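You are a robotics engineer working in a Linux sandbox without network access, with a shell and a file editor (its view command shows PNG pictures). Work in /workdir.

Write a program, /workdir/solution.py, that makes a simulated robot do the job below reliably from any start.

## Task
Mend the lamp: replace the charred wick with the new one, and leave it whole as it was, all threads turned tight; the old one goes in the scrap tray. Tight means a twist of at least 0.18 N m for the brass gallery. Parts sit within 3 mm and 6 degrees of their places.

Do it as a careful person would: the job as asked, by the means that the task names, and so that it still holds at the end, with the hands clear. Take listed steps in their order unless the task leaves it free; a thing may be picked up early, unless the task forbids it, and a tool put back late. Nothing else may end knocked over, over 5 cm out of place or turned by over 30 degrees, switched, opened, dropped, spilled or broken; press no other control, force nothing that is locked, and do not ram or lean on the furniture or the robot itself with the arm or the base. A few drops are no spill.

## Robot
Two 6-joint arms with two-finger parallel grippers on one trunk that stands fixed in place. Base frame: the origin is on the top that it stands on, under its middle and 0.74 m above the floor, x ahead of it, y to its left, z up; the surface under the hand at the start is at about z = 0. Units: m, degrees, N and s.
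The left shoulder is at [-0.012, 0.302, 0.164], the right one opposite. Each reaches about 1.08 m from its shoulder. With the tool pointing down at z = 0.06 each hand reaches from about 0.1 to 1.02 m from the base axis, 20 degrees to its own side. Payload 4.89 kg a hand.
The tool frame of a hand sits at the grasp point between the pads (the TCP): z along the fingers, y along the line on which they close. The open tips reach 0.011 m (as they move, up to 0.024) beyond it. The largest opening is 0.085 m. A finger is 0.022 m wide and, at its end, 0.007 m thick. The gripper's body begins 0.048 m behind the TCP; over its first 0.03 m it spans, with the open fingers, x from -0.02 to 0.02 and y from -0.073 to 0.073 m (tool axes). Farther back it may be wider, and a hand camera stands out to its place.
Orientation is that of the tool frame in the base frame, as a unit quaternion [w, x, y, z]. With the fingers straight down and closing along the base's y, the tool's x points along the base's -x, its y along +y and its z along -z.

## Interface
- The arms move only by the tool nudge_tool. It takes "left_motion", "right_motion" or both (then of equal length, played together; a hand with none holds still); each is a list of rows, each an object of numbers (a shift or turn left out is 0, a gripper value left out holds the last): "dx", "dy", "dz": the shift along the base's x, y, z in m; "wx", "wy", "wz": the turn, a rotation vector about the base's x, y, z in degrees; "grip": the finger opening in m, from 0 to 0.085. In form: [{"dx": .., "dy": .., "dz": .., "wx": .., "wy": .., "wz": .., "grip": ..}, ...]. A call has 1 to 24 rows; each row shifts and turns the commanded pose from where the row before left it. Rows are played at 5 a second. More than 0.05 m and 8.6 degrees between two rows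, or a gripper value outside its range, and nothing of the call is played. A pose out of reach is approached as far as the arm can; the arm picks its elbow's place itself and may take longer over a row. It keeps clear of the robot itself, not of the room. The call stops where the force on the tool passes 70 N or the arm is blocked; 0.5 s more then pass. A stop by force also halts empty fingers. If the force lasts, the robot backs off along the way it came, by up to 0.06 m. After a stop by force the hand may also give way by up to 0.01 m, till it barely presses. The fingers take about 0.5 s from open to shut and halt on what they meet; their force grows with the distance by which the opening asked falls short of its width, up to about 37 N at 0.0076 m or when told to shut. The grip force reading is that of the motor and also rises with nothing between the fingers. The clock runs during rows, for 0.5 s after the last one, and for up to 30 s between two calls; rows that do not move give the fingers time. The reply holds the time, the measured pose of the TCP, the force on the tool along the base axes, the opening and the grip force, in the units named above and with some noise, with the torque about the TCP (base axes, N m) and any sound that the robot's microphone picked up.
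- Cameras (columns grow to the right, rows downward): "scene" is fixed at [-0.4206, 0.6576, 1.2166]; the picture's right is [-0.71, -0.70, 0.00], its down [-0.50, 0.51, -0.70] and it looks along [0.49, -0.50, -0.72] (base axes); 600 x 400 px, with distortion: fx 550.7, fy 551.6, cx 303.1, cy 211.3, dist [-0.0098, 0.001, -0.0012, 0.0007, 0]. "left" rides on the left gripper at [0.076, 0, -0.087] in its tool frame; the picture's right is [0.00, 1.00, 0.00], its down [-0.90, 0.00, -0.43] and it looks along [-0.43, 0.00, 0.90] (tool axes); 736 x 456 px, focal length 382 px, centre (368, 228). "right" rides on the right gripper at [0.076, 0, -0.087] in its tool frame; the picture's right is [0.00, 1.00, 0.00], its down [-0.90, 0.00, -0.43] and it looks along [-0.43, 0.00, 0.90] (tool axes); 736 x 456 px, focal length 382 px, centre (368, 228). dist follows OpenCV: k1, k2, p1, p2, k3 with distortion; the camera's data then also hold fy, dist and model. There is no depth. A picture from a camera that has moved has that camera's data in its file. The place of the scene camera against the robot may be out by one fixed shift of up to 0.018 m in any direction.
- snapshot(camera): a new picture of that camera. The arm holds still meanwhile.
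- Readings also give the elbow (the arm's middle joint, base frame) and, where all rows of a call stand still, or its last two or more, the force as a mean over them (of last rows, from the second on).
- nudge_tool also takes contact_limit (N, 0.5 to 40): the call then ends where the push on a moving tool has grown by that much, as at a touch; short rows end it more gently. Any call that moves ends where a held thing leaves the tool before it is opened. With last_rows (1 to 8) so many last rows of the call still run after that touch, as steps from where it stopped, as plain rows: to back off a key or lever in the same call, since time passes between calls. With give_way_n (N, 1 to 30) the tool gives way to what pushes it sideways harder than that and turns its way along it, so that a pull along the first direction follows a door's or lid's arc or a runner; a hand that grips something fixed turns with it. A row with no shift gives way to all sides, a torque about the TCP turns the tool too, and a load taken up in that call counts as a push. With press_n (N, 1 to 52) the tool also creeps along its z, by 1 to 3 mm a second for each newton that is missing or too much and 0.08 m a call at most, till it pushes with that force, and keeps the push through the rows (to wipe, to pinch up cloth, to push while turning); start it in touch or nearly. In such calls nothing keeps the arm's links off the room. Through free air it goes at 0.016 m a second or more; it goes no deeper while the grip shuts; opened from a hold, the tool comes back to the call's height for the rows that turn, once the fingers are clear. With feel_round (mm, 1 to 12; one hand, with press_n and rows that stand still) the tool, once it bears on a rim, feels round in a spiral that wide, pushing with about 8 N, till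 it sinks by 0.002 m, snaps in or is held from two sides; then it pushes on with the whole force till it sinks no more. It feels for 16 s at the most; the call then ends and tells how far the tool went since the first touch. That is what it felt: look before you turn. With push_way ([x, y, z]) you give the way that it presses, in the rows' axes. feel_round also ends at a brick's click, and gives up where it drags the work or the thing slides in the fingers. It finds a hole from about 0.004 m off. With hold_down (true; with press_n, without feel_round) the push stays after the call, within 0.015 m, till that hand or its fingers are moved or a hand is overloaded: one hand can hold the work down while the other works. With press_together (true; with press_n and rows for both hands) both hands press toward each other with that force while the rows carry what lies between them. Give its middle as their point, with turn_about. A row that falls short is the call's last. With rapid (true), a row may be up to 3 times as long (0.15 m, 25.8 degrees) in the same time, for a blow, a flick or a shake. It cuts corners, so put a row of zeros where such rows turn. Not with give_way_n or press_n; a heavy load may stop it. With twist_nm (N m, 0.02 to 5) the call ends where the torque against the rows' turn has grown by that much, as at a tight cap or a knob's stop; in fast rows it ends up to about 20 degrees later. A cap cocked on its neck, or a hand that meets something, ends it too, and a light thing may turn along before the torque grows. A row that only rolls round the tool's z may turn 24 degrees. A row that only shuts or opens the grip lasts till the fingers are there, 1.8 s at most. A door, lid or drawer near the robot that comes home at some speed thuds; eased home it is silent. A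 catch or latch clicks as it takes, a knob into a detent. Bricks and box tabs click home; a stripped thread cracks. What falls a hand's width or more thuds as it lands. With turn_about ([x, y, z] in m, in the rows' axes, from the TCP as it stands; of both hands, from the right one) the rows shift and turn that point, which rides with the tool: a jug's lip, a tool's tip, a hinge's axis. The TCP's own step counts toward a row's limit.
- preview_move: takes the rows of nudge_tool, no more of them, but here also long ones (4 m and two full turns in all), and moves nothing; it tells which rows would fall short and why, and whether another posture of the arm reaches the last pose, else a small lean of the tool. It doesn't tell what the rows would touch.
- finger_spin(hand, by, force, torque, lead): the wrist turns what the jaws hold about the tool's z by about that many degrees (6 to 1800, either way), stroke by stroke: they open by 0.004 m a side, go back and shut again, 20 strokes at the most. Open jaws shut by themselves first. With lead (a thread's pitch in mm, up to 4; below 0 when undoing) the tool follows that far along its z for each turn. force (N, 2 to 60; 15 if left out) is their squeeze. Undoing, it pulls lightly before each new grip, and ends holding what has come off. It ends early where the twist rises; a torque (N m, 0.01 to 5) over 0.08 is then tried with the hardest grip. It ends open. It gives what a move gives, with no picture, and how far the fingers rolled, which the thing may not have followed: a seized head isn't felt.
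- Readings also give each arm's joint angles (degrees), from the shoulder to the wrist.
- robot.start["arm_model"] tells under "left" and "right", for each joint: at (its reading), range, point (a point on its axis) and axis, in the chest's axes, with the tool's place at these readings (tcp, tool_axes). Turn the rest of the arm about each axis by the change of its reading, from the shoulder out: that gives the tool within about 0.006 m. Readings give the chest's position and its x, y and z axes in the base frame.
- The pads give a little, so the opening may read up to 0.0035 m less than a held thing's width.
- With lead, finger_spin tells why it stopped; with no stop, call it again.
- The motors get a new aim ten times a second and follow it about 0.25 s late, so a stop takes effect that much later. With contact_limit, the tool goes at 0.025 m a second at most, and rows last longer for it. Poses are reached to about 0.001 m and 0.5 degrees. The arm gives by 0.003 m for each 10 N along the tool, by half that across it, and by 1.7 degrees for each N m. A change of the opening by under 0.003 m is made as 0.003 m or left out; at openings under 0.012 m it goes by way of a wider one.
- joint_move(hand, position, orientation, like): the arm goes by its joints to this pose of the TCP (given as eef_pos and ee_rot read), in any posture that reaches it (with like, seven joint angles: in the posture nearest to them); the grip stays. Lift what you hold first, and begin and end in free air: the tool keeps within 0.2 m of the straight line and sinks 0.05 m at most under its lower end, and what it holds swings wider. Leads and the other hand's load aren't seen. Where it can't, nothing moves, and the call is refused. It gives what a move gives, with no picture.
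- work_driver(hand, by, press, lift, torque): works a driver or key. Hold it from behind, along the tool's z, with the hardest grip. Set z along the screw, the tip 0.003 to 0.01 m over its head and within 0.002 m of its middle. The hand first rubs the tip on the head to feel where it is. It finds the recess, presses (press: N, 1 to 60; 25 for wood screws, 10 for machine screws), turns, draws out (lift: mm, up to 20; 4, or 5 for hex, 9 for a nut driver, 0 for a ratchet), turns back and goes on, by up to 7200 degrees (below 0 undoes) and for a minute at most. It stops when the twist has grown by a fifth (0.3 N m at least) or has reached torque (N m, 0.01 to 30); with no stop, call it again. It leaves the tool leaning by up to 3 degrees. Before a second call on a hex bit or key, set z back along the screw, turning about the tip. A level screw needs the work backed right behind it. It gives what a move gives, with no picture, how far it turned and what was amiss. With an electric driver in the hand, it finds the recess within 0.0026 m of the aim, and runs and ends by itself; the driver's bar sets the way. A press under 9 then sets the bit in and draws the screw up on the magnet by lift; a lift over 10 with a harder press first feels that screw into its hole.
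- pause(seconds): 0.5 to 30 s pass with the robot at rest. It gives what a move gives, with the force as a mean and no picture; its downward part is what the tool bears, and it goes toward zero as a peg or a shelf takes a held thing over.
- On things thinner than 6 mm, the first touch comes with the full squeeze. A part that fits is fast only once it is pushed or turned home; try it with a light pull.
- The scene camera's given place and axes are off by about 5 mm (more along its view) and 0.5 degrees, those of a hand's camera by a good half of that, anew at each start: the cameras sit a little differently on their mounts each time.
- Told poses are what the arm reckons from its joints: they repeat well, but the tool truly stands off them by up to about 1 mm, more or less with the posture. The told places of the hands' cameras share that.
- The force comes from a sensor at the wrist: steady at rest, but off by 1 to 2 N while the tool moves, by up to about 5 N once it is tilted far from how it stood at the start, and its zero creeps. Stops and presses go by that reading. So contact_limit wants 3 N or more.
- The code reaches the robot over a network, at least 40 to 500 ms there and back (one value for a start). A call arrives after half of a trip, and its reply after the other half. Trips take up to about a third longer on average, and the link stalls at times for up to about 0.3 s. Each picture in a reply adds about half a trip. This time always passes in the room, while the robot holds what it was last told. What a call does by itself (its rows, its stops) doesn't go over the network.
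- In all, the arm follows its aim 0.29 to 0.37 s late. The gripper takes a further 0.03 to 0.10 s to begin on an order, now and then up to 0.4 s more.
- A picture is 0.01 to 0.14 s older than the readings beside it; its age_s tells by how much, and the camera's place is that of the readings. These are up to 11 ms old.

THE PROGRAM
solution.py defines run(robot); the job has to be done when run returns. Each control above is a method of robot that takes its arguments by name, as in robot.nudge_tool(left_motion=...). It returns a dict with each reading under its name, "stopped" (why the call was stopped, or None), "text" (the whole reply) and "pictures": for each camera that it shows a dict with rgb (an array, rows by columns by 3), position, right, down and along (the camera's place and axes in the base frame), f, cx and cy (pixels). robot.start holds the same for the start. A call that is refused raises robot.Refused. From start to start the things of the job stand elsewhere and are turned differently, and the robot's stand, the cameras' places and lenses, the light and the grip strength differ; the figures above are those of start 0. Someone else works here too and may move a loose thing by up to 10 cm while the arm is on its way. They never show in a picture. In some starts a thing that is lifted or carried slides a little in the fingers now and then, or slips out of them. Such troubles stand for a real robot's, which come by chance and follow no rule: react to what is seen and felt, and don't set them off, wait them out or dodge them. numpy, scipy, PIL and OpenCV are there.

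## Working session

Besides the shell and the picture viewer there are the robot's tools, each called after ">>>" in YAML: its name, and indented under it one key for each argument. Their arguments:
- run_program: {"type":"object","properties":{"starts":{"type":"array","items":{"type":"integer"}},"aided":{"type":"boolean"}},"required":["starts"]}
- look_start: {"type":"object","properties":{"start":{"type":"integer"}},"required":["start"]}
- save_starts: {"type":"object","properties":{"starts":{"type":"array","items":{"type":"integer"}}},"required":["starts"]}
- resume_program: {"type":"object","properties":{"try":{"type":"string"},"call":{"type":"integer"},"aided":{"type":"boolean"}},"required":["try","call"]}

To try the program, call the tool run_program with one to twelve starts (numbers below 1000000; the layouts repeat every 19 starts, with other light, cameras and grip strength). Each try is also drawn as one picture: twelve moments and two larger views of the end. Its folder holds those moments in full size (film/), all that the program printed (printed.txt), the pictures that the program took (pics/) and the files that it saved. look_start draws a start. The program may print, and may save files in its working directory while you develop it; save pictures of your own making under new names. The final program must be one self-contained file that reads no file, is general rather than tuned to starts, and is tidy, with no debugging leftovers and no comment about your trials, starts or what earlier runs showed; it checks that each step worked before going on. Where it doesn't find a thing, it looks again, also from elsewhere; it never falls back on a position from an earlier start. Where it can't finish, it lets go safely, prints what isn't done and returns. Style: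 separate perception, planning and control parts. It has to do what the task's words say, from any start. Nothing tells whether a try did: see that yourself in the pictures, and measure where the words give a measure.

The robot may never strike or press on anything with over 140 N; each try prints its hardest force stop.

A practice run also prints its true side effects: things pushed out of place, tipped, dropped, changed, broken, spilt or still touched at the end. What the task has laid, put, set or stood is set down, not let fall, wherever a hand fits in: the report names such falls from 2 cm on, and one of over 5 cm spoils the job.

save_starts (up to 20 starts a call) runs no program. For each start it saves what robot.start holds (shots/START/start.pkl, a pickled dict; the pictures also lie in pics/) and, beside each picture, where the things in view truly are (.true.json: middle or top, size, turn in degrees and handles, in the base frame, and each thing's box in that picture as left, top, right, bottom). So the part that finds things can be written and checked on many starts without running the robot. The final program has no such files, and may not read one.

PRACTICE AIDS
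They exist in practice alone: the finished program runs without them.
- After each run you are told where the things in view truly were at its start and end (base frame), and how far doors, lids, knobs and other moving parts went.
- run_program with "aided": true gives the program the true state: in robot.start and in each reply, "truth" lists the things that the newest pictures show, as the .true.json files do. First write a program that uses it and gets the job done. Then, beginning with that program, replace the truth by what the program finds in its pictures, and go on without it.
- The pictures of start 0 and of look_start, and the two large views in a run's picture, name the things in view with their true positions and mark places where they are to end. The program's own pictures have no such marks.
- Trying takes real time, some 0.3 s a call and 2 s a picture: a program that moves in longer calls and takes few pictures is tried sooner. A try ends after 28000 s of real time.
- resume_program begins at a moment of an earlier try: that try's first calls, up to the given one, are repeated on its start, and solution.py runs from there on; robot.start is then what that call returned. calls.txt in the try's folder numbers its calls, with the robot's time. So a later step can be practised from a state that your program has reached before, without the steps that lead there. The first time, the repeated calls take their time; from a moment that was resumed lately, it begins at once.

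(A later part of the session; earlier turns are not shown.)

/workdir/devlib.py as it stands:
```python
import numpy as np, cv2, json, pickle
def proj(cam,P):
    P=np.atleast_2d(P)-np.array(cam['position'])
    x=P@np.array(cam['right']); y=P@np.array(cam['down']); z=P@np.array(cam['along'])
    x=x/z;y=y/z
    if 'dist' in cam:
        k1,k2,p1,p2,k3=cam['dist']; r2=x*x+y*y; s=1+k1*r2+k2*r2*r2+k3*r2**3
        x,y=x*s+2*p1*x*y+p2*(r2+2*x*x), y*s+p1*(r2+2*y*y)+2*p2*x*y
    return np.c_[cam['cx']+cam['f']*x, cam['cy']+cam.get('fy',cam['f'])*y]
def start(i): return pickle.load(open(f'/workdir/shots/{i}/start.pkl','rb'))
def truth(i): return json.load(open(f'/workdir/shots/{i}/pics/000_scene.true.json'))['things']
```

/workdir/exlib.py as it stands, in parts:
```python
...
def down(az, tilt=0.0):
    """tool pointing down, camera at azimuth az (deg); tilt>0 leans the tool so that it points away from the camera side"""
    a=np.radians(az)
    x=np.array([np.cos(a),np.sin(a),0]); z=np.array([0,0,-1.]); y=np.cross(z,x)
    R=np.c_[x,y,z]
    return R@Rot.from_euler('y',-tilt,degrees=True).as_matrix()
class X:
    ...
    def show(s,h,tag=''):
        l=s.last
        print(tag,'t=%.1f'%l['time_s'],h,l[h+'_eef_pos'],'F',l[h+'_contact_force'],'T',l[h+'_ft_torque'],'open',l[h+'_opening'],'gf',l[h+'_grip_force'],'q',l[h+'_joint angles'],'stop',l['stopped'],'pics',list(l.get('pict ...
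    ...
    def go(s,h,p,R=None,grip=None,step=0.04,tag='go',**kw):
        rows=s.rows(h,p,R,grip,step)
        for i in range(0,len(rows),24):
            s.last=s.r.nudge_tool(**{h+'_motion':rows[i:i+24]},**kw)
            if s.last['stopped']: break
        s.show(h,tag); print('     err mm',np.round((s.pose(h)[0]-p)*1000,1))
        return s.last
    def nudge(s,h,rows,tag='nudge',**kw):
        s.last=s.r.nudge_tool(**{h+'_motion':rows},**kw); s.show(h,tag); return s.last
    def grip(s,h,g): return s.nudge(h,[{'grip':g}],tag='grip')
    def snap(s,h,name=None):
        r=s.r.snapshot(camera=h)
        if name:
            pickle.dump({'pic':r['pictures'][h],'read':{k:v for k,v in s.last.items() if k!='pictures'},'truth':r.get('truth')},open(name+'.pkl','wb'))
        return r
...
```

View /workdir/viz/a.png

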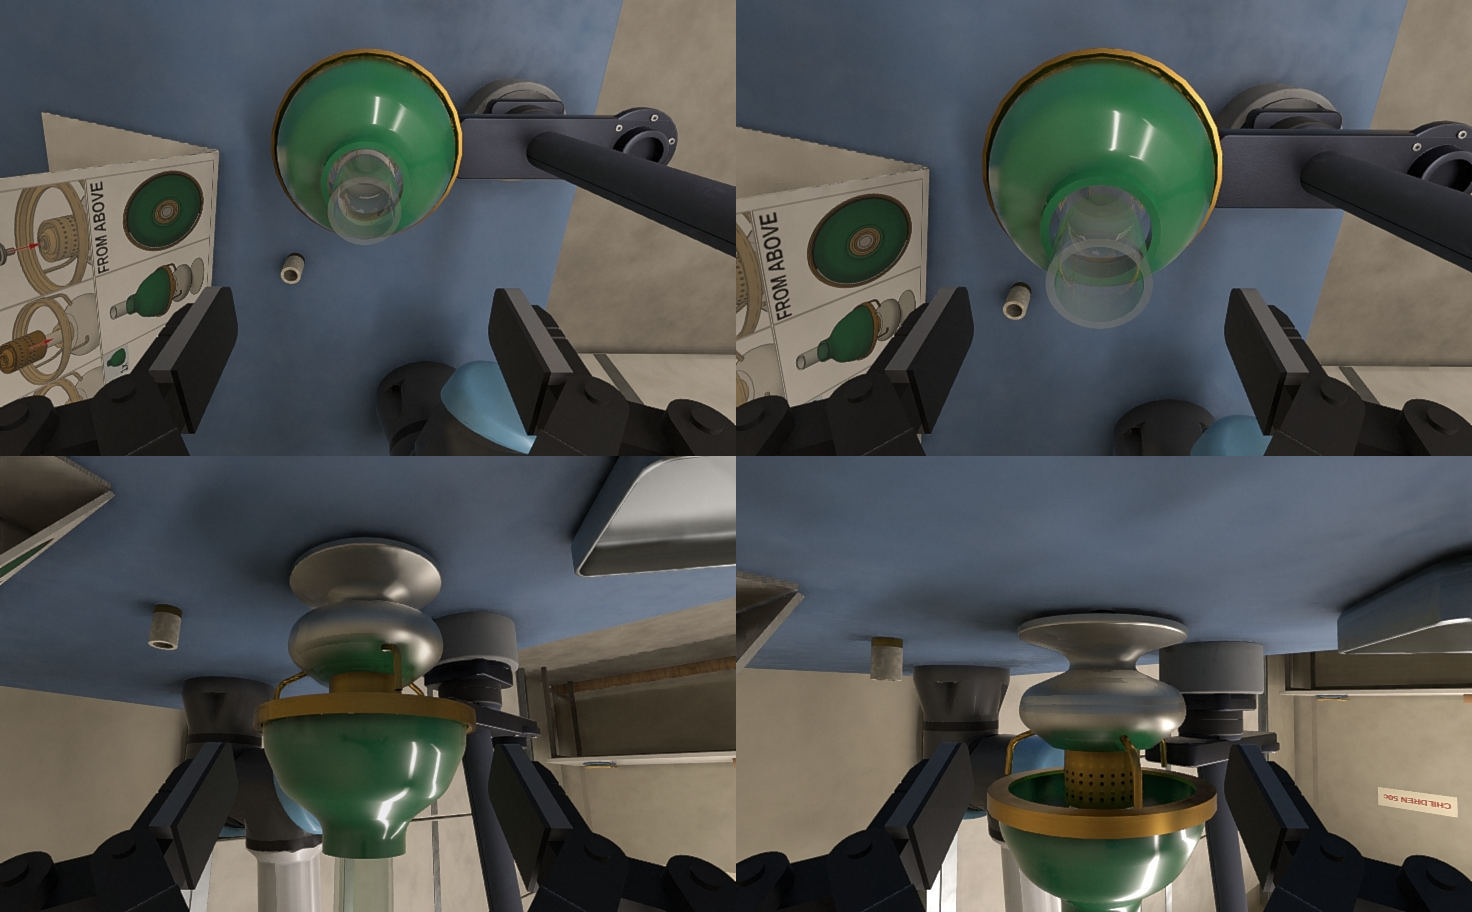

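```bash
cd /workdir; cat >> devlib.py <<'EOF'
def load(p):
    d=pickle.load(open(p,'rb')); return d['pic'],d
def side_rect(cam,c,rr=0.09,z0=-0.01,z1=0.26,s=4000):
    d=np.array(c[:2])-cam['position'][:2]; d/=np.linalg.norm(d); u=np.array([d[1],-d[0],0])
    U,Z=np.meshgrid(np.arange(-rr,rr,1/s),np.arange(z1,z0,-1/s))
    P=np.array([c[0],c[1],0])+U[...,None]*u+Z[...,None]*np.array([0,0,1])
    px=proj(cam,P.reshape(-1,3)).reshape(*U.shape,2).astype(np.float32)
    im=cv2.remap(np.ascontiguousarray(cam['rgb'][:,:,::-1]),px[...,0]-.5,px[...,1]-.5,cv2.INTER_CUBIC)
    im=(255*(im/255.)**0.7).astype(np.uint8)
    ov=im.copy()
    for z in np.arange(np.ceil(z0*100),z1*100):
        y=int((z1-z/100)*s); cv2.line(ov,(0,y),(im.shape[1],y),(0,255,255),1); cv2.putText(im,str(int(z*10)),(0,y),0,0.45,(0,255,255)); cv2.putText(ov,str(int(z*10)),(0,y),0,0.45,(0,255,255))
    for r in np.arange(-np.floor(rr*100),rr*100):
        x=int((r/100+rr)*s); cv2.line(ov,(x,0),(x,im.shape[0]),(0,255,255),1); cv2.putText(im,str(int(r*10)),(x,12),0,0.4,(0,255,255)); cv2.putText(ov,str(int(r*10)),(x,12),0,0.4,(0,255,255))
    return cv2.addWeighted(im,0.8,ov,0.2,0)
def circ(c,r,z,n=90):
    a=np.linspace(0,2*np.pi,n,endpoint=False); return np.c_[c[0]+r*np.cos(a),c[1]+r*np.sin(a),np.full(n,z)]
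def overlay(cam,c,circles,zoom=4,half=None,gamma=0.75):
    im=cv2.resize(np.ascontiguousarray(cam['rgb'][:,:,::-1]),None,fx=zoom,fy=zoom,interpolation=cv2.INTER_CUBIC)
    im=(255*(im/255.)**gamma).astype(np.uint8)
    allp=[]
    cols=[(0,0,255),(0,255,255),(255,0,255),(255,255,0),(0,255,0),(255,128,0)]
    for i,(r,z) in enumerate(circles):
        p=proj(cam,circ(c,r,z,48))*zoom; allp.append(p)
        for q in p: cv2.circle(im,(int(q[0]),int(q[1])),1,cols[i%6],-1)
    p=np.vstack(allp); m=(p.max(0)+p.min(0))/2; h=half*zoom if half else (p.max(0)-p.min(0)).max()/2+40
    h=int(h); im=cv2.copyMakeBorder(im,h,h,h,h,0)
    return im[int(m[1]):int(m[1])+2*h,int(m[0]):int(m[0])+2*h]
EOF
python3 -c "
from devlib import *
a=side_rect(load('runs/002_start11/side1.pkl')[0],[0.15,0]); b=side_rect(load('runs/002_start11/side2.pkl')[0],[0.15,0])
cv2.imwrite('viz/a.png',np.hstack([a,b]))
"
```

```text
(no output)
```

View /workdir/viz/a.png

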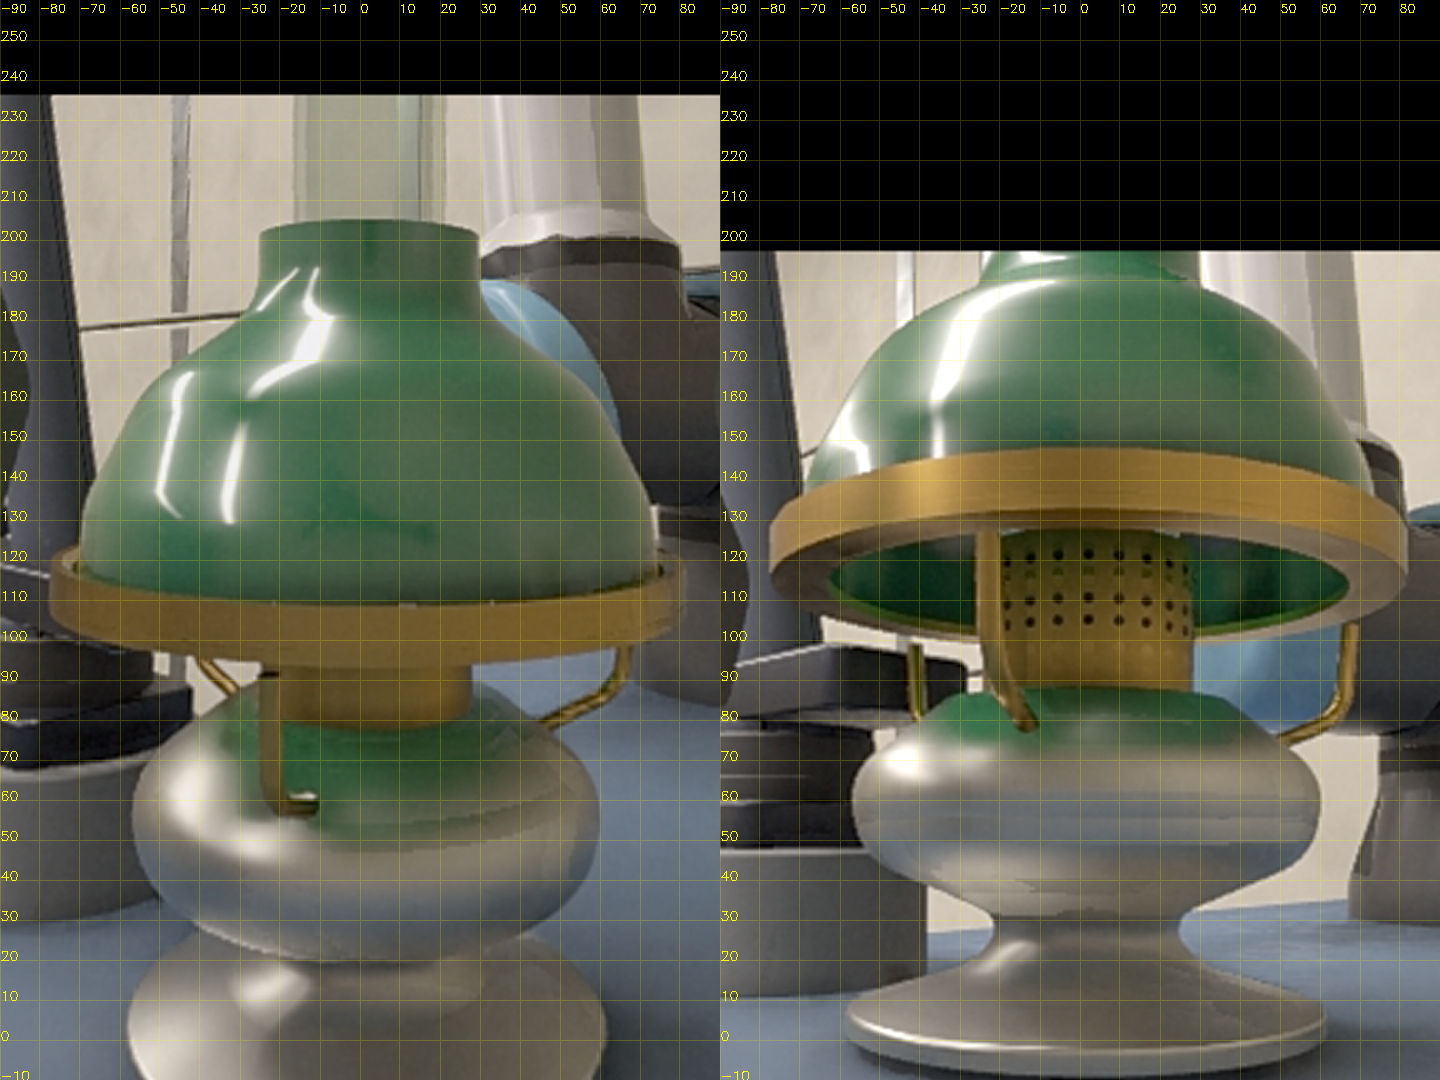

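```bash
cd /workdir; cat >> exlib.py <<'EOF'
def tshort(r):
    for t in r.get('truth',[]) or []:
        if t['name'] not in('leaflet','scrap tray'): print('   T',t['name'],t.get('centre'),'yaw',t['yaw'],'tilt',t.get('tilt'),t.get('foot_top_z'), {k:v for k,v in t.items() if k not in('name','centre','yaw','tilt','foot_top_z','size','box')} or '')
def _show(s,h,tag=''):
    l=s.last
    print(tag,'t=%.1f'%l['time_s'],l[h+'_eef_pos'],'F',l[h+'_contact_force'],'T',l[h+'_ft_torque'],'op',l[h+'_opening'],l[h+'_grip_force'],'q7',l[h+'_joint angles'][6],l['stopped'] or '', [k for k in l if k not in STD])
STD=['stopped', 'text', 'time_s', 'left_eef_pos', 'left_ee_rot', 'left_contact_force', 'left_ft_torque', 'left_opening', 'left_grip_force', 'left_joint angles', 'left_elbow', 'right_eef_pos', 'right_ee_rot', 'right_contact_force', 'right_ft_torque', 'right_opening', 'right_grip_force', 'right_joint angles', 'right_elbow', "right joints allow a turn about the tool's z of","left joints allow a turn about the tool's z of", 'chest position', 'chest axes', 'head pan, tilt', 'truth', 'pictures']
X.show=_show
def _go(s,h,p,R=None,grip=None,step=0.04,tag='go',**kw):
    rows=s.rows(h,p,R,grip,step)
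    for i in range(0,len(rows),24):
        s.last=s.r.nudge_tool(**{h+'_motion':rows[i:i+24]},**kw)
        if s.last['stopped']: break
    s.show(h,tag)
    return s.last
X.go=_go
def extra(r):
    for ln in r['text'].split('\n'):
        if ln.split(':')[0] not in STD: print('   >>',ln)
EOF
cat > ex2.py <<'EOF'
def run(robot):
    x=X(robot)
    L=np.array([0.15,0.0,0]); h='right'; D=down(-45)
    x.go(h,[0.25,-0.15,0.40],D)
    x.go(h,L+[0,0,0.30],D)
    x.go(h,L+[0,0,0.27],D)
    x.go(h,L+[0,0,0.208],D,contact_limit=6)
    x.grip(h,0.0); tshort(x.snap(h,'shade_grip'))
    x.go(h,L+[0,0,0.23],D,step=0.01)
    x.go(h,L+[0,0,0.36],D,step=0.02); tshort(x.snap(h,'shade_up'))
    S=np.array([0.40,-0.32,0])
    x.go(h,S+[0,0,0.36],D)
    x.go(h,S+[0,0,0.11],D)
    extra(x.go(h,S+[0,0,0.085],D,contact_limit=4,step=0.003))
    x.grip(h,0.085)
    x.go(h,S+[0,0,0.32],D); tshort(x.snap(h,'shade_parked'))
    x.go(h,L+[0,0,0.32],D); tshort(x.snap(h,'chim_top'))
    x.go(h,L+[0.11,-0.11,0.2],down(-45,50)); x.snap(h,'chim_side')
    x.go(h,L+[0.06,-0.06,0.32],D)
    x.go(h,L+[0,0,0.30],D)
    x.go(h,L+[0,0,0.27],D)
    x.go(h,L+[0,0,0.232],D,contact_limit=6)
    x.grip(h,0.0); tshort(x.snap(h,'chim_grip'))
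    x.go(h,L+[0,0,0.25],D,step=0.005)
    x.go(h,L+[0,0,0.30],D,step=0.02); tshort(x.snap(h,'chim_up'))
    C=np.array([0.42,-0.14,0])
    x.go(h,C+[0,0,0.30],D)
    x.go(h,C+[0,0,0.135],D)
    extra(x.go(h,C+[0,0,0.115],D,contact_limit=4,step=0.003))
    x.grip(h,0.085)
    x.go(h,C+[0,0,0.22],D); tshort(x.snap(h,'chim_parked'))
    x.go(h,L+[0,0,0.22],D); tshort(x.snap(h,'thim_top'))
    x.go(h,L+[0,0,0.17],D); x.snap(h,'thim_top2')
    x.go(h,L+[0.06,-0.06,0.19],down(-45,40)); x.snap(h,'thim_side')
    x.go(h,L+[0,0,0.2],D)
EOF
cat exlib.py ex2.py > solution.py
```

```text
(no output)
```

>>> run_program:
  starts: [11]
  aided: true

```text
start 11: the program ran to its end; ended at 63 s after 41 calls; force stops 0; side effects: none; picture: runs/003_start11/film.png
truly, at the start (base frame, m): new wick middle [0.243, 0.173, 0.018], turned 95.0 degrees; glass chimney middle [0.15, 0.0, 0.178], turned -90.0 degrees; green shade middle [0.15, 0.0, 0.159], turned -90.0 degrees; scrap tray top [0.087, -0.211, 0.004], turned -125.0 degrees; leaflet middle [0.457, 0.213, 0.133], turned -102.0 degrees
truly, at the end (base frame, m): new wick middle [0.243, 0.173, 0.018], turned 95.0 degrees; perforated thimble middle [0.15, 0.0, 0.133], turned -90.0 degrees; glass chimney middle [0.42, -0.139, 0.068], turned -92.0 degrees; green shade middle [0.4, -0.32, 0.044], turned -90.0 degrees; brass gallery middle [0.15, 0.0, 0.107], turned -90.0 degrees; scrap tray top [0.087, -0.211, 0.004], turned -125.0 degrees; oil lamp font middle [0.15, 0.0, 0.065], turned -90.0 degrees; scrap tray middle [0.087, -0.211, 0.013], turned -125.0 degrees; leaflet middle [0.457, 0.213, 0.133], turned -102.0 degrees
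.06, 0.04, -0.02] op 0.0384 43.8 q7 -75.0  []
   T new wick [0.243, 0.173, 0.018] yaw 95.0 tilt 0 [0.0, 0.036] 
   T perforated thimble [0.15, 0.0, 0.133] yaw -90.0 tilt 0 [0.118, 0.148] 
   T glass chimney [0.149, 0.0, 0.247] yaw -93.0 tilt 1 [0.179, 0.314] 
   T green shade [0.4, -0.32, 0.044] yaw -90.0 tilt 0 [0.0, 0.088] 
   T brass gallery [0.15, 0.0, 0.107] yaw -90.0 tilt 0 [0.085, 0.128] 
   T oil lamp font [0.15, 0.0, 0.065] yaw -90.0 tilt 0 [0.0, 0.13] 
go t=47.9 [0.4202, -0.1397, 0.2992] F [-0.4, 0.0, -1.3] T [-0.01, -0.05, -0.01] op 0.0384 43.9 q7 -113.9  []
go t=49.6 [0.4197, -0.1397, 0.1355] F [0.3, 0.0, -0.3] T [0.01, 0.04, 0.0] op 0.0384 43.6 q7 -114.0  []
go t=51.7 [0.42, -0.1396, 0.1216] F [-0.1, -0.3, 1.2] T [0.02, 0.04, 0.02] op 0.0384 44.3 q7 -114.7 stopped in row 7 (right hand): the force on the tool changed by as much as was asked; the commanded pose now lies on the row's line, as far along as the tool got ['stopped in row 7 (right hand)']
   >> stopped in row 7 (right hand): the force on the tool changed by as much as was asked; the commanded pose now lies on the row's line, as far along as the tool got
grip t=53.1 [0.4201, -0.1395, 0.1215] F [0.1, 0.0, 0.8] T [0.0, 0.01, 0.02] op 0.0848 0.1 q7 -114.7  ['left_mean force', 'right_mean force']
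go t=54.5 [0.4197, -0.1406, 0.2199] F [0.1, -0.4, -0.6] T [0.07, 0.03, 0.0] op 0.0848 0.0 q7 -114.0  []
   T new wick [0.243, 0.173, 0.018] yaw 95.0 tilt 0 [0.0, 0.036] 
   T glass chimney [0.42, -0.139, 0.068] yaw -92.0 tilt 0 [0.0, 0.135] 
   T green shade [0.4, -0.32, 0.044] yaw -90.0 tilt 0 [0.0, 0.088] 
   T oil lamp font [0.15, 0.0, 0.065] yaw -90.0 tilt 0 [0.0, 0.13] 
go t=57.1 [0.1499, -0.0001, 0.2197] F [0.8, -0.5, -0.1] T [0.09, 0.11, 0.0] op 0.0848 0.0 q7 -75.4  []
   T new wick [0.243, 0.173, 0.018] yaw 95.0 tilt 0 [0.0, 0.036] 
   T perforated thimble [0.15, 0.0, 0.133] yaw -90.0 tilt 0 [0.118, 0.148] 
   T glass chimney [0.42, -0.139, 0.068] yaw -92.0 tilt 0 [0.0, 0.135] 
   T green shade [0.4, -0.32, 0.044] yaw -90.0 tilt 0 [0.0, 0.088] 
   T brass gallery [0.15, 0.0, 0.107] yaw -90.0 tilt 0 [0.085, 0.128] 
   T oil lamp font [0.15, 0.0, 0.065] yaw -90.0 tilt 0 [0.0, 0.13] 
go t=58.5 [0.1505, 0.0002, 0.1702] F [0.3, 0.0, 0.0] T [0.02, 0.03, -0.01] op 0.0848 0.0 q7 -75.1  []
go t=60.5 [0.2105, -0.059, 0.1911] F [-1.5, 2.0, -2.5] T [-0.07, -0.06, -0.01] op 0.0848 0.1 q7 -119.2  []
go t=62.5 [0.1497, -0.0005, 0.1996] F [0.2, -0.3, -0.5] T [0.07, 0.0, -0.01] op 0.0848 0.1 q7 -75.0  []
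```

```bash
cd /workdir; grep -v "   T " runs/003_start11/printed.txt | cut -c1-170 | head -24; cat >> devlib.py <<'EOF'
def sheet(run,names,out='viz/a.png',cols=2,scale=1.0,crop=None):
    ims=[]
    for n in names:
        im=np.ascontiguousarray(load(f'{run}/{n}.pkl')[0]['rgb'][:,:,::-1])
        if crop: im=im[crop[1]:crop[3],crop[0]:crop[2]]
        im=cv2.resize(im,None,fx=scale,fy=scale,interpolation=cv2.INTER_CUBIC if scale>1 else cv2.INTER_AREA)
        cv2.putText(im,n,(5,20),0,0.6,(0,255,255),1); ims.append(im)
    tile(ims,out,cols)
def tile(ims,out='viz/a.png',cols=2):
    H=max(i.shape[0] for i in ims); W=max(i.shape[1] for i in ims)
    ims=[cv2.copyMakeBorder(i,0,H-i.shape[0],0,W-i.shape[1],0) for i in ims]
    while len(ims)%cols: ims.append(ims[0]*0)
    cv2.imwrite(out,np.vstack([np.hstack(ims[i:i+cols]) for i in range(0,len(ims),cols)]))
EOF
python3 -c "
from devlib import *
r='runs/003_start11'
sheet(r,['shade_grip','shade_parked','chim_top','chim_grip','chim_parked','thim_top'],cols=3,crop=(128,0,608,400))
a=side_rect(load(r+'/chim_side.pkl')[0],[0.15,0],rr=0.045,z0=0.07,z1=0.25,s=5000); b=side_rect(load(r+'/thim_side.pkl')[0],[0.15,0],rr=0.045,z0=0.07,z1=0.16,s=10000)
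tile([a,b],'viz/b.png')
"
```

```text
go t=4.2 [0.2498, -0.1498, 0.4003] F [0.7, -0.4, 0.0] T [0.06, 0.1, -0.03] op 0.0852 0.1 q7 -104.0  []
go t=6.1 [0.1498, 0.0006, 0.3] F [0.0, -0.5, -0.4] T [0.08, -0.01, -0.01] op 0.0852 0.0 q7 -75.0  []
go t=7.1 [0.1506, -0.0005, 0.2705] F [0.2, 0.0, 0.5] T [0.02, 0.01, 0.01] op 0.0852 0.1 q7 -75.9  []
go t=10.4 [0.1502, 0.0001, 0.2079] F [0.0, 0.0, 0.1] T [0.01, 0.0, 0.0] op 0.0852 0.1 q7 -74.9  []
grip t=12.4 [0.1503, 0.0002, 0.2083] F [0.0, -0.2, 0.1] T [0.12, -0.17, 0.0] op 0.0556 44.8 q7 -75.0  ['left_mean force', 'right_mean force']
go t=14.0 [0.1494, -0.0002, 0.229] F [0.3, 0.0, -3.3] T [0.01, 0.03, -0.03] op 0.0556 44.8 q7 -74.9  []
go t=16.2 [0.1498, -0.0004, 0.3602] F [-0.1, -0.1, -3.2] T [0.0, 0.0, -0.01] op 0.0556 45.1 q7 -75.5  []
go t=19.4 [0.4001, -0.3202, 0.3607] F [-0.1, 0.4, -2.7] T [-0.05, -0.03, 0.01] op 0.0556 45.3 q7 -141.1  []
go t=21.6 [0.3997, -0.3204, 0.1101] F [0.6, 0.0, -2.2] T [0.03, 0.08, 0.0] op 0.0556 45.2 q7 -140.8  []
go t=23.8 [0.4003, -0.3201, 0.0943] F [0.2, 0.0, -2.5] T [0.02, 0.01, 0.01] op 0.0556 44.6 q7 -140.7 stopped in row 8 (right hand): the force on the tool changed by as mu
   >> stopped in row 8 (right hand): the force on the tool changed by as much as was asked; the commanded pose now lies on the row's line, as far along as the tool got
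grip t=24.9 [0.4003, -0.3201, 0.0943] F [0.1, 0.1, 0.0] T [0.01, -0.01, 0.01] op 0.0852 0.1 q7 -140.7  ['left_mean force', 'right_mean force']
go t=26.9 [0.3998, -0.3201, 0.3199] F [0.0, 0.0, -0.4] T [0.02, -0.02, -0.03] op 0.0852 0.0 q7 -141.0  []
go t=30.3 [0.1493, -0.0002, 0.3195] F [0.5, -0.6, 0.2] T [0.11, 0.06, 0.0] op 0.0852 0.0 q7 -75.1  []
go t=32.7 [0.2604, -0.11, 0.2001] F [-1.5, 3.5, -2.6] T [-0.13, 0.02, 0.13] op 0.0852 0.0 q7 -140.5  []
go t=35.2 [0.2103, -0.0606, 0.3204] F [0.1, -0.3, -0.4] T [0.05, 0.0, 0.0] op 0.0852 0.0 q7 -87.5  []
go t=36.6 [0.15, 0.0003, 0.299] F [0.5, -0.3, 0.2] T [0.06, 0.08, 0.01] op 0.0852 0.1 q7 -75.0  []
go t=37.6 [0.1505, 0.0004, 0.2706] F [-0.2, -0.1, 0.6] T [0.02, -0.03, 0.01] op 0.0852 0.0 q7 -75.7  []
go t=39.9 [0.1502, -0.0005, 0.2314] F [0.0, -0.2, 0.0] T [0.03, -0.02, 0.0] op 0.0852 0.0 q7 -75.2  []
grip t=42.1 [0.1501, -0.0005, 0.2316] F [0.1, 0.1, 0.3] T [-0.02, 0.02, 0.0] op 0.0388 44.4 q7 -75.2  ['left_mean force', 'right_mean force']
go t=43.9 [0.15, -0.0005, 0.25] F [0.2, -0.4, -1.5] T [0.05, 0.01, -0.01] op 0.0384 43.9 q7 -75.4  []
go t=45.2 [0.1499, 0.0002, 0.3005] F [0.2, -0.2, -1.7] T [0.06, 0.04, -0.02] op 0.0384 43.8 q7 -75.0  []
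go t=47.9 [0.4202, -0.1397, 0.2992] F [-0.4, 0.0, -1.3] T [-0.01, -0.05, -0.01] op 0.0384 43.9 q7 -113.9  []
go t=49.6 [0.4197, -0.1397, 0.1355] F [0.3, 0.0, -0.3] T [0.01, 0.04, 0.0] op 0.0384 43.6 q7 -114.0  []
```

View /workdir/viz/a.png

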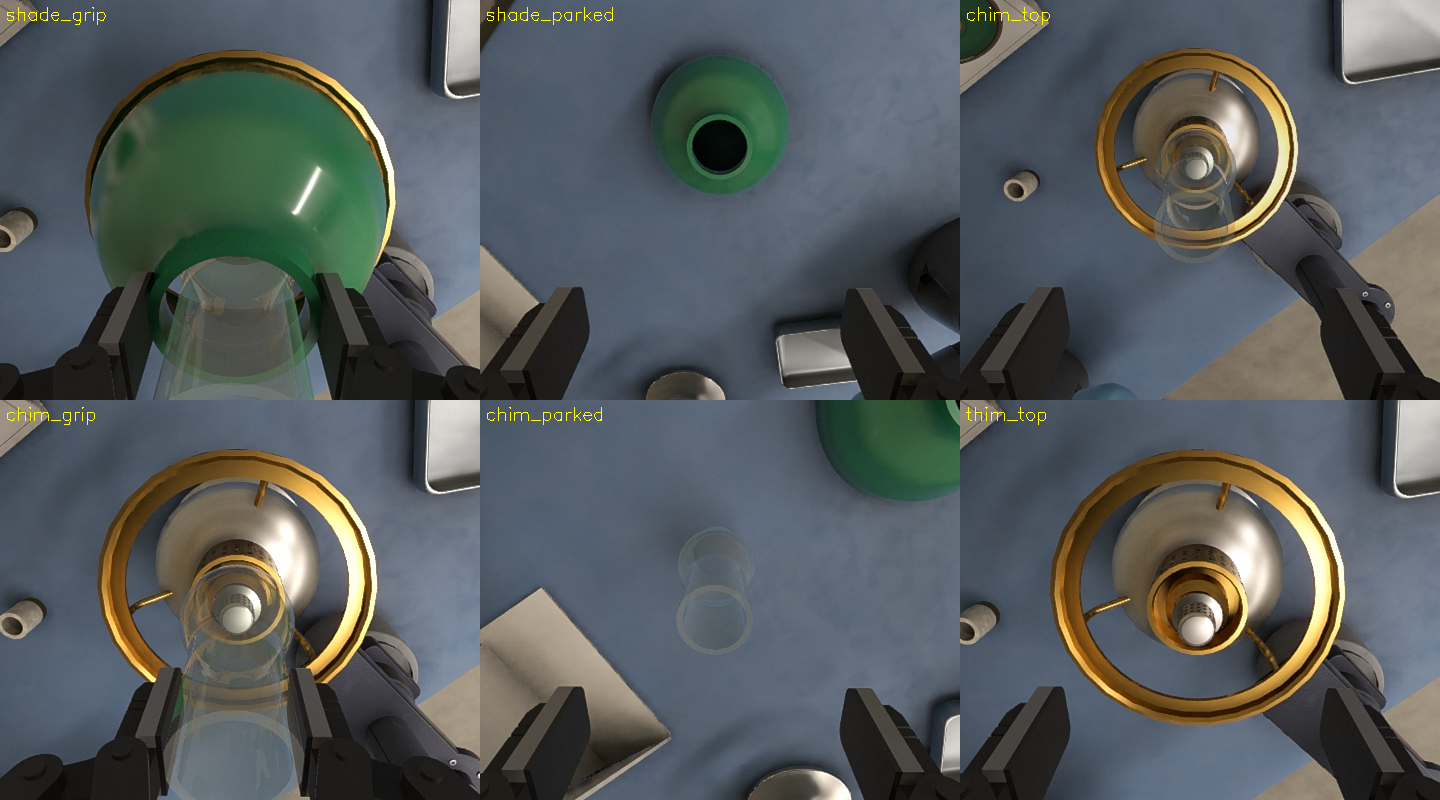

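View /workdir/viz/b.png

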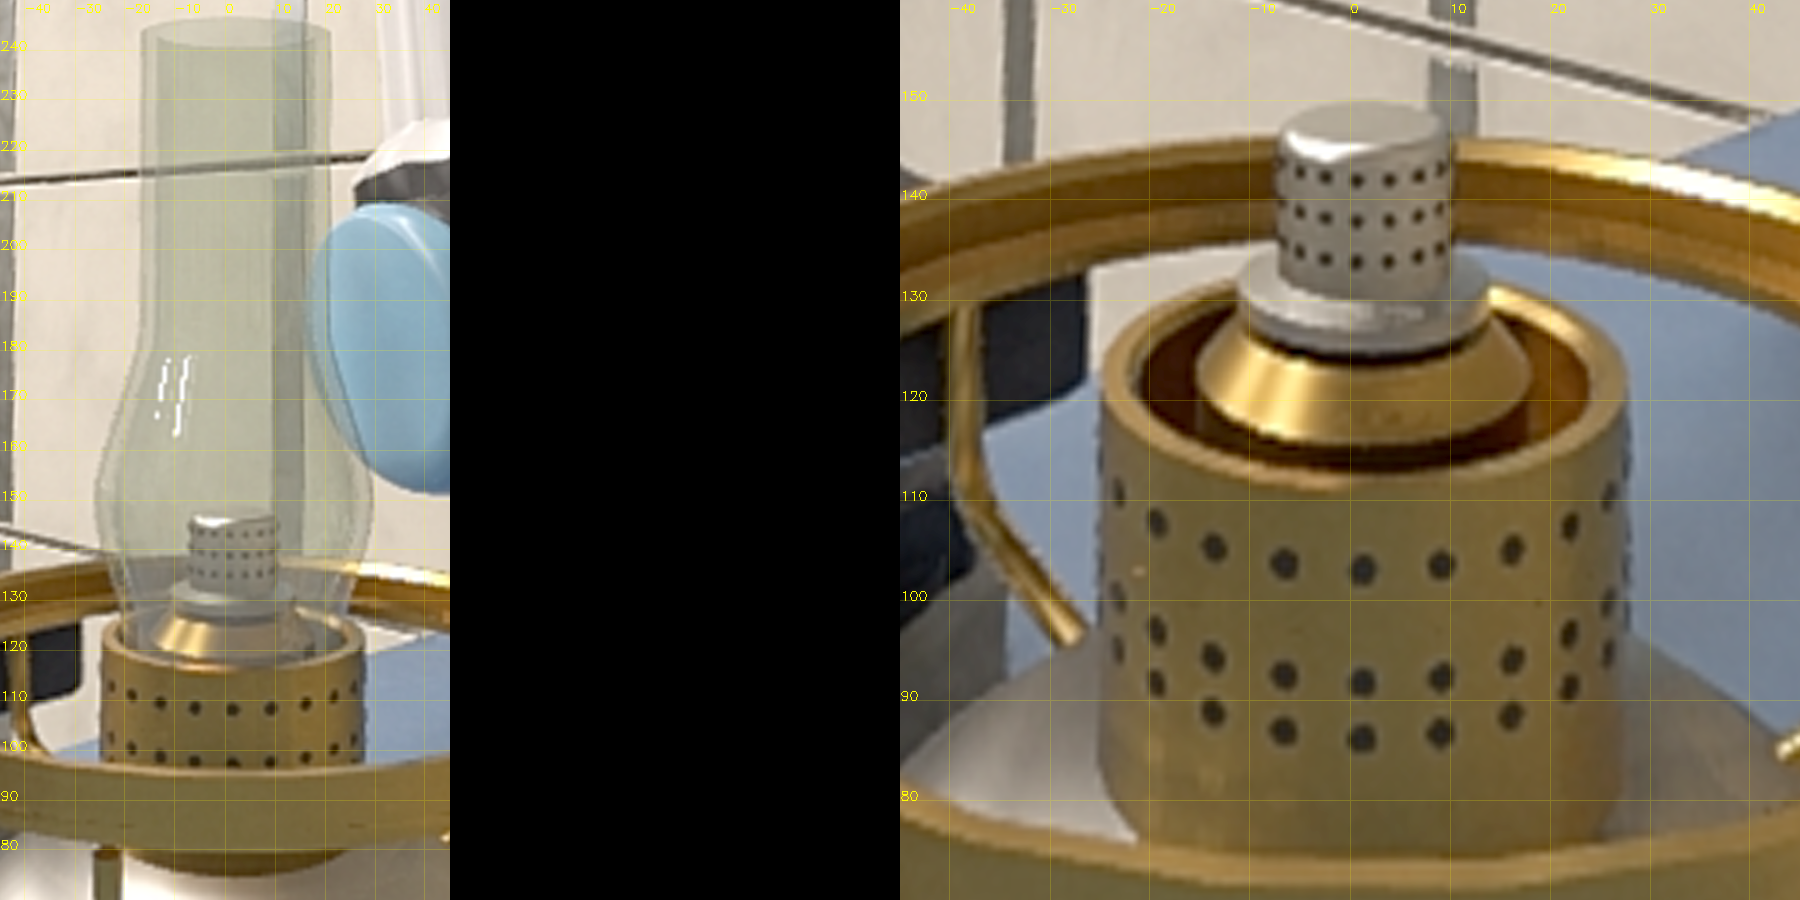

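```bash
cd /workdir; cat > ex3.py <<'EOF'
def run(robot):
    x=X(robot)
    L=np.array([0.15,0.0,0]); h='right'; D=down(-45)
    x.go(h,L+[0,0,0.17],D,grip=0.04)
    x.go(h,L+[0,0,0.1595],D,contact_limit=6)
    x.grip(h,0.0); tshort(x.snap(h,'th_grip'))
    x.go(h,L+[0,0,0.18],D,step=0.005)
    x.go(h,L+[0,0,0.20],D,step=0.02); tshort(x.snap(h,'th_up'))
    C=np.array([0.29,-0.20,0])
    x.go(h,C+[0,0,0.20],D)
    x.go(h,C+[0,0,0.05],D)
    x.go(h,C+[0,0,0.036],D,contact_limit=3,step=0.002)
    x.grip(h,0.04)
    x.go(h,C+[0,0,0.10],D); tshort(x.snap(h,'th_parked'))
    x.go(h,C+[0,0,0.20],D)
    x.go(h,L+[0,0,0.20],D,grip=0.075); tshort(x.snap(h,'gal_top'))
    x.go(h,L+[0,0,0.15],D); x.snap(h,'gal_top2')
    x.go(h,L+[0,0,0.122],D,contact_limit=6)
    x.grip(h,0.0); tshort(x.snap(h,'gal_grip'))
    for i in range(4):
        x.nudge(h,[{'wz':2.5}]*4+[{}]*3); tshort(x.last)
EOF
cat exlib.py ex3.py > solution.py
```

```text
(no output)
```

>>> resume_program:
  try: "runs/003_start11"
  call: 41
  aided: true

```text
start 11: the program ran to its end; ended at 96 s after 25 calls; force stops 0; side effects: oil gallery is still touched; picture: runs/004_start11/film.png
truly, at the start (base frame, m): new wick middle [0.243, 0.173, 0.018], turned 95.0 degrees; glass chimney middle [0.15, 0.0, 0.178], turned -90.0 degrees; green shade middle [0.15, 0.0, 0.159], turned -90.0 degrees; scrap tray top [0.087, -0.211, 0.004], turned -125.0 degrees; leaflet middle [0.457, 0.213, 0.133], turned -102.0 degrees
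truly, at the end (base frame, m): new wick middle [0.243, 0.173, 0.018], turned 95.0 degrees; glass chimney middle [0.42, -0.139, 0.068], turned -92.0 degrees; green shade middle [0.4, -0.32, 0.044], turned -90.0 degrees; brass gallery middle [0.15, 0.0, 0.107], turned -50.0 degrees; charred wick middle [0.15, 0.0, 0.103], turned -90.0 degrees; scrap tray top [0.087, -0.211, 0.004], turned -125.0 degrees; oil lamp font middle [0.15, 0.0, 0.065], turned -90.0 degrees; scrap tray middle [0.087, -0.211, 0.013], turned -125.0 degrees; leaflet middle [0.457, 0.213, 0.133], turned -102.0 degrees
de [0.4, -0.32, 0.044] yaw -90.0 tilt 0 [0.0, 0.088] 
   T brass gallery [0.15, 0.0, 0.107] yaw -90.0 tilt 0 [0.085, 0.128] 
   T charred wick [0.15, 0.0, 0.103] yaw -90.0 tilt 0 [0.085, 0.121] 
   T oil lamp font [0.15, 0.0, 0.065] yaw -90.0 tilt 0 [0.0, 0.13] 
nudge t=89.9 [0.1503, 0.0, 0.1227] F [-0.5, -0.7, 3.0] T [0.01, 0.0, -0.26] op 0.0536 44.6 q7 -84.6  ['left_mean force', 'right_mean force']
   T new wick [0.243, 0.173, 0.018] yaw 95.0 tilt 0 [0.0, 0.036] 
   T glass chimney [0.42, -0.139, 0.068] yaw -92.0 tilt 0 [0.0, 0.135] 
   T green shade [0.4, -0.32, 0.044] yaw -90.0 tilt 0 [0.0, 0.088] 
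   T brass gallery [0.15, 0.0, 0.107] yaw -81.0 tilt 0 [0.085, 0.128] 
   T charred wick [0.15, 0.0, 0.103] yaw -90.0 tilt 0 [0.085, 0.121] 
   T oil lamp font [0.15, 0.0, 0.065] yaw -90.0 tilt 0 [0.0, 0.13] 
nudge t=92.0 [0.1503, 0.0, 0.1228] F [-0.1, -0.8, 2.9] T [0.02, 0.05, -0.16] op 0.0536 44.4 q7 -95.0  ['left_mean force', 'right_mean force']
   T new wick [0.243, 0.173, 0.018] yaw 95.0 tilt 0 [0.0, 0.036] 
   T glass chimney [0.42, -0.139, 0.068] yaw -92.0 tilt 0 [0.0, 0.135] 
   T green shade [0.4, -0.32, 0.044] yaw -90.0 tilt 0 [0.0, 0.088] 
   T brass gallery [0.15, 0.0, 0.107] yaw -70.0 tilt 0 [0.086, 0.128] 
   T charred wick [0.15, 0.0, 0.103] yaw -90.0 tilt 0 [0.085, 0.121] 
   T oil lamp font [0.15, 0.0, 0.065] yaw -90.0 tilt 0 [0.0, 0.13] 
nudge t=94.2 [0.1503, 0.0001, 0.1228] F [-0.3, -0.6, 3.2] T [0.0, -0.01, -0.06] op 0.0536 44.4 q7 -105.2  ['left_mean force', 'right_mean force']
   T new wick [0.243, 0.173, 0.018] yaw 95.0 tilt 0 [0.0, 0.036] 
   T glass chimney [0.42, -0.139, 0.068] yaw -92.0 tilt 0 [0.0, 0.135] 
   T green shade [0.4, -0.32, 0.044] yaw -90.0 tilt 0 [0.0, 0.088] 
   T brass gallery [0.15, 0.0, 0.107] yaw -60.0 tilt 0 [0.086, 0.128] 
   T charred wick [0.15, 0.0, 0.103] yaw -90.0 tilt 0 [0.085, 0.121] 
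   T oil lamp font [0.15, 0.0, 0.065] yaw -90.0 tilt 0 [0.0, 0.13] 
nudge t=96.4 [0.1503, 0.0001, 0.1229] F [-0.5, -0.7, 3.0] T [-0.02, -0.01, -0.05] op 0.0536 44.6 q7 -115.1  ['left_mean force', 'right_mean force']
   T new wick [0.243, 0.173, 0.018] yaw 95.0 tilt 0 [0.0, 0.036] 
   T glass chimney [0.42, -0.139, 0.068] yaw -92.0 tilt 0 [0.0, 0.135] 
   T green shade [0.4, -0.32, 0.044] yaw -90.0 tilt 0 [0.0, 0.088] 
   T brass gallery [0.15, 0.0, 0.107] yaw -50.0 tilt 0 [0.086, 0.128] 
   T charred wick [0.15, 0.0, 0.103] yaw -90.0 tilt 0 [0.085, 0.121] 
   T oil lamp font [0.15, 0.0, 0.065] yaw -90.0 tilt 0 [0.0, 0.13]
```

```bash
cd /workdir; grep -v "   T [ngbco]" runs/004_start11/printed.txt | cut -c1-150 | head -32; cat runs/004_start11/calls.txt | tail -12; python3 -c "
from devlib import *
r='runs/004_start11'
sheet(r,['th_grip','th_up','th_parked','gal_top','gal_top2','gal_grip'],cols=3,crop=(128,30,608,430))
"
```

```text
go t=64.1 [0.15, 0.0001, 0.1697] F [-0.1, 0.1, 0.1] T [0.01, -0.01, -0.01] op 0.0396 0.0 q7 -74.8  []
go t=65.3 [0.1501, 0.0002, 0.1596] F [0.1, -0.3, 0.3] T [0.06, 0.01, 0.01] op 0.0396 0.1 q7 -75.6  []
grip t=66.6 [0.1501, 0.0002, 0.1598] F [-0.2, -0.3, 0.7] T [0.04, -0.02, -0.01] op 0.0176 44.5 q7 -75.6  ['left_mean force', 'right_mean force']
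   T perforated thimble [0.15, 0.0, 0.133] yaw -90.0 tilt 0 [0.118, 0.148] 
go t=68.7 [0.1497, -0.0, 0.1797] F [0.1, 0.0, -0.7] T [0.03, -0.01, -0.02] op 0.0176 44.8 q7 -75.6  []
go t=69.8 [0.1499, -0.0001, 0.1999] F [0.1, -0.2, -0.7] T [0.03, 0.03, 0.01] op 0.0176 44.9 q7 -74.9  []
   T perforated thimble [0.15, 0.0, 0.173] yaw -91.0 tilt 1 [0.158, 0.188] 
go t=72.2 [0.2895, -0.2001, 0.2002] F [-0.1, 0.3, -0.2] T [-0.04, -0.02, -0.01] op 0.0176 44.9 q7 -116.4  []
go t=73.8 [0.2903, -0.1999, 0.0506] F [-0.1, 0.1, 0.0] T [0.01, -0.01, -0.01] op 0.0176 44.6 q7 -115.9  []
go t=75.8 [0.29, -0.2001, 0.0417] F [0.2, 0.3, 1.2] T [-0.01, -0.01, 0.01] op 0.0176 44.9 q7 -115.8 stopped in row 7 (right hand): the force on the to
grip t=77.0 [0.29, -0.2001, 0.0416] F [0.1, 0.1, 0.4] T [-0.01, 0.0, 0.0] op 0.04 0.1 q7 -115.8  ['left_mean force', 'right_mean force']
go t=78.2 [0.2897, -0.2002, 0.0999] F [-0.1, 0.2, -0.3] T [-0.01, -0.01, -0.01] op 0.04 0.2 q7 -116.4  []
   T perforated thimble [0.29, -0.201, 0.015] yaw -90.0 tilt 0 [0.0, 0.03] 
go t=79.8 [0.2905, -0.2002, 0.2003] F [-0.2, 0.0, -0.8] T [-0.02, -0.02, -0.01] op 0.04 0.0 q7 -116.0  []
go t=81.9 [0.1488, 0.0008, 0.1999] F [0.0, -0.2, 0.1] T [0.05, -0.03, 0.0] op 0.0752 0.1 q7 -75.2  []
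go t=83.3 [0.151, -0.0001, 0.1505] F [0.2, 0.1, 0.4] T [-0.01, 0.02, 0.0] op 0.0752 0.0 q7 -75.7  []
go t=85.5 [0.1501, -0.0002, 0.1219] F [-0.1, 0.1, 0.5] T [0.02, -0.01, 0.01] op 0.0752 0.1 q7 -75.5  []
grip t=87.5 [0.1502, -0.0001, 0.1224] F [-0.3, -0.4, 3.0] T [-0.05, 0.02, 0.01] op 0.0536 44.0 q7 -75.4  ['left_mean force', 'right_mean force']
nudge t=89.9 [0.1503, 0.0, 0.1227] F [-0.5, -0.7, 3.0] T [0.01, 0.0, -0.26] op 0.0536 44.6 q7 -84.6  ['left_mean force', 'right_mean force']
nudge t=92.0 [0.1503, 0.0, 0.1228] F [-0.1, -0.8, 2.9] T [0.02, 0.05, -0.16] op 0.0536 44.4 q7 -95.0  ['left_mean force', 'right_mean force']
nudge t=94.2 [0.1503, 0.0001, 0.1228] F [-0.3, -0.6, 3.2] T [0.0, -0.01, -0.06] op 0.0536 44.4 q7 -105.2  ['left_mean force', 'right_mean force']
nudge t=96.4 [0.1503, 0.0001, 0.1229] F [-0.5, -0.7, 3.0] T [-0.02, -0.01, -0.05] op 0.0536 44.6 q7 -115.1  ['left_mean force', 'right_mean force']
55 79.8 s nudge_tool
56 81.9 s nudge_tool
57 82.1 s snapshot
58 83.3 s nudge_tool
59 83.5 s snapshot
60 85.5 s nudge_tool
61 87.5 s nudge_tool
62 87.6 s snapshot
63 89.9 s nudge_tool
64 92.0 s nudge_tool
65 94.2 s nudge_tool
66 96.4 s nudge_tool
```

View /workdir/viz/a.png

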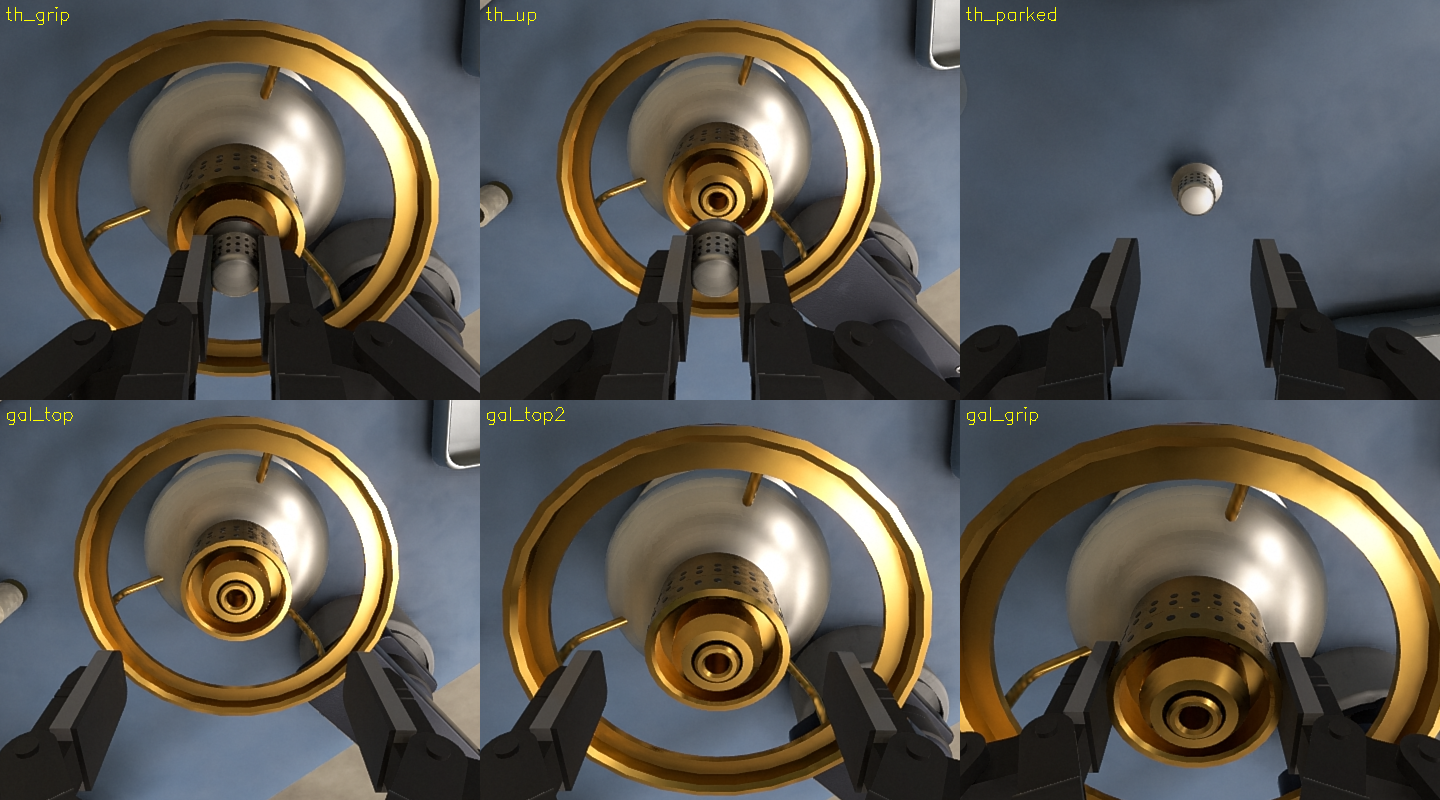

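```bash
cd /workdir; cat > ex4.py <<'EOF'
def tg(r):
    print('    ',[(t['name'][-7:],t['centre'],t['yaw'],t['tilt'],t['foot_top_z']) for t in r['truth'] if t['name'] in('brass gallery','oil lamp font')])
def run(robot):
    x=X(robot)
    L=np.array([0.15,0.0,0]); h='right'; D=down(-45)
    x.grip(h,0.065)
    x.nudge(h,[{'wz':-20}]*10)
    x.grip(h,0.0); tg(x.last)
    for i in range(5):
        x.nudge(h,[{'wz':10}]*4+[{}]*3); tg(x.last)
    x.grip(h,0.065)
    x.nudge(h,[{'wz':-20}]*6)
    for i in range(6):
        x.last=robot.finger_spin(hand=h,by=-180,lead=-2); x.show(h,'spin'); extra(x.last); tg(x.last)
        if x.last['right_grip_force']>5: break
    x.snap(h,'gal_off')
EOF
cat exlib.py ex4.py > solution.py
```

```text
(no output)
```

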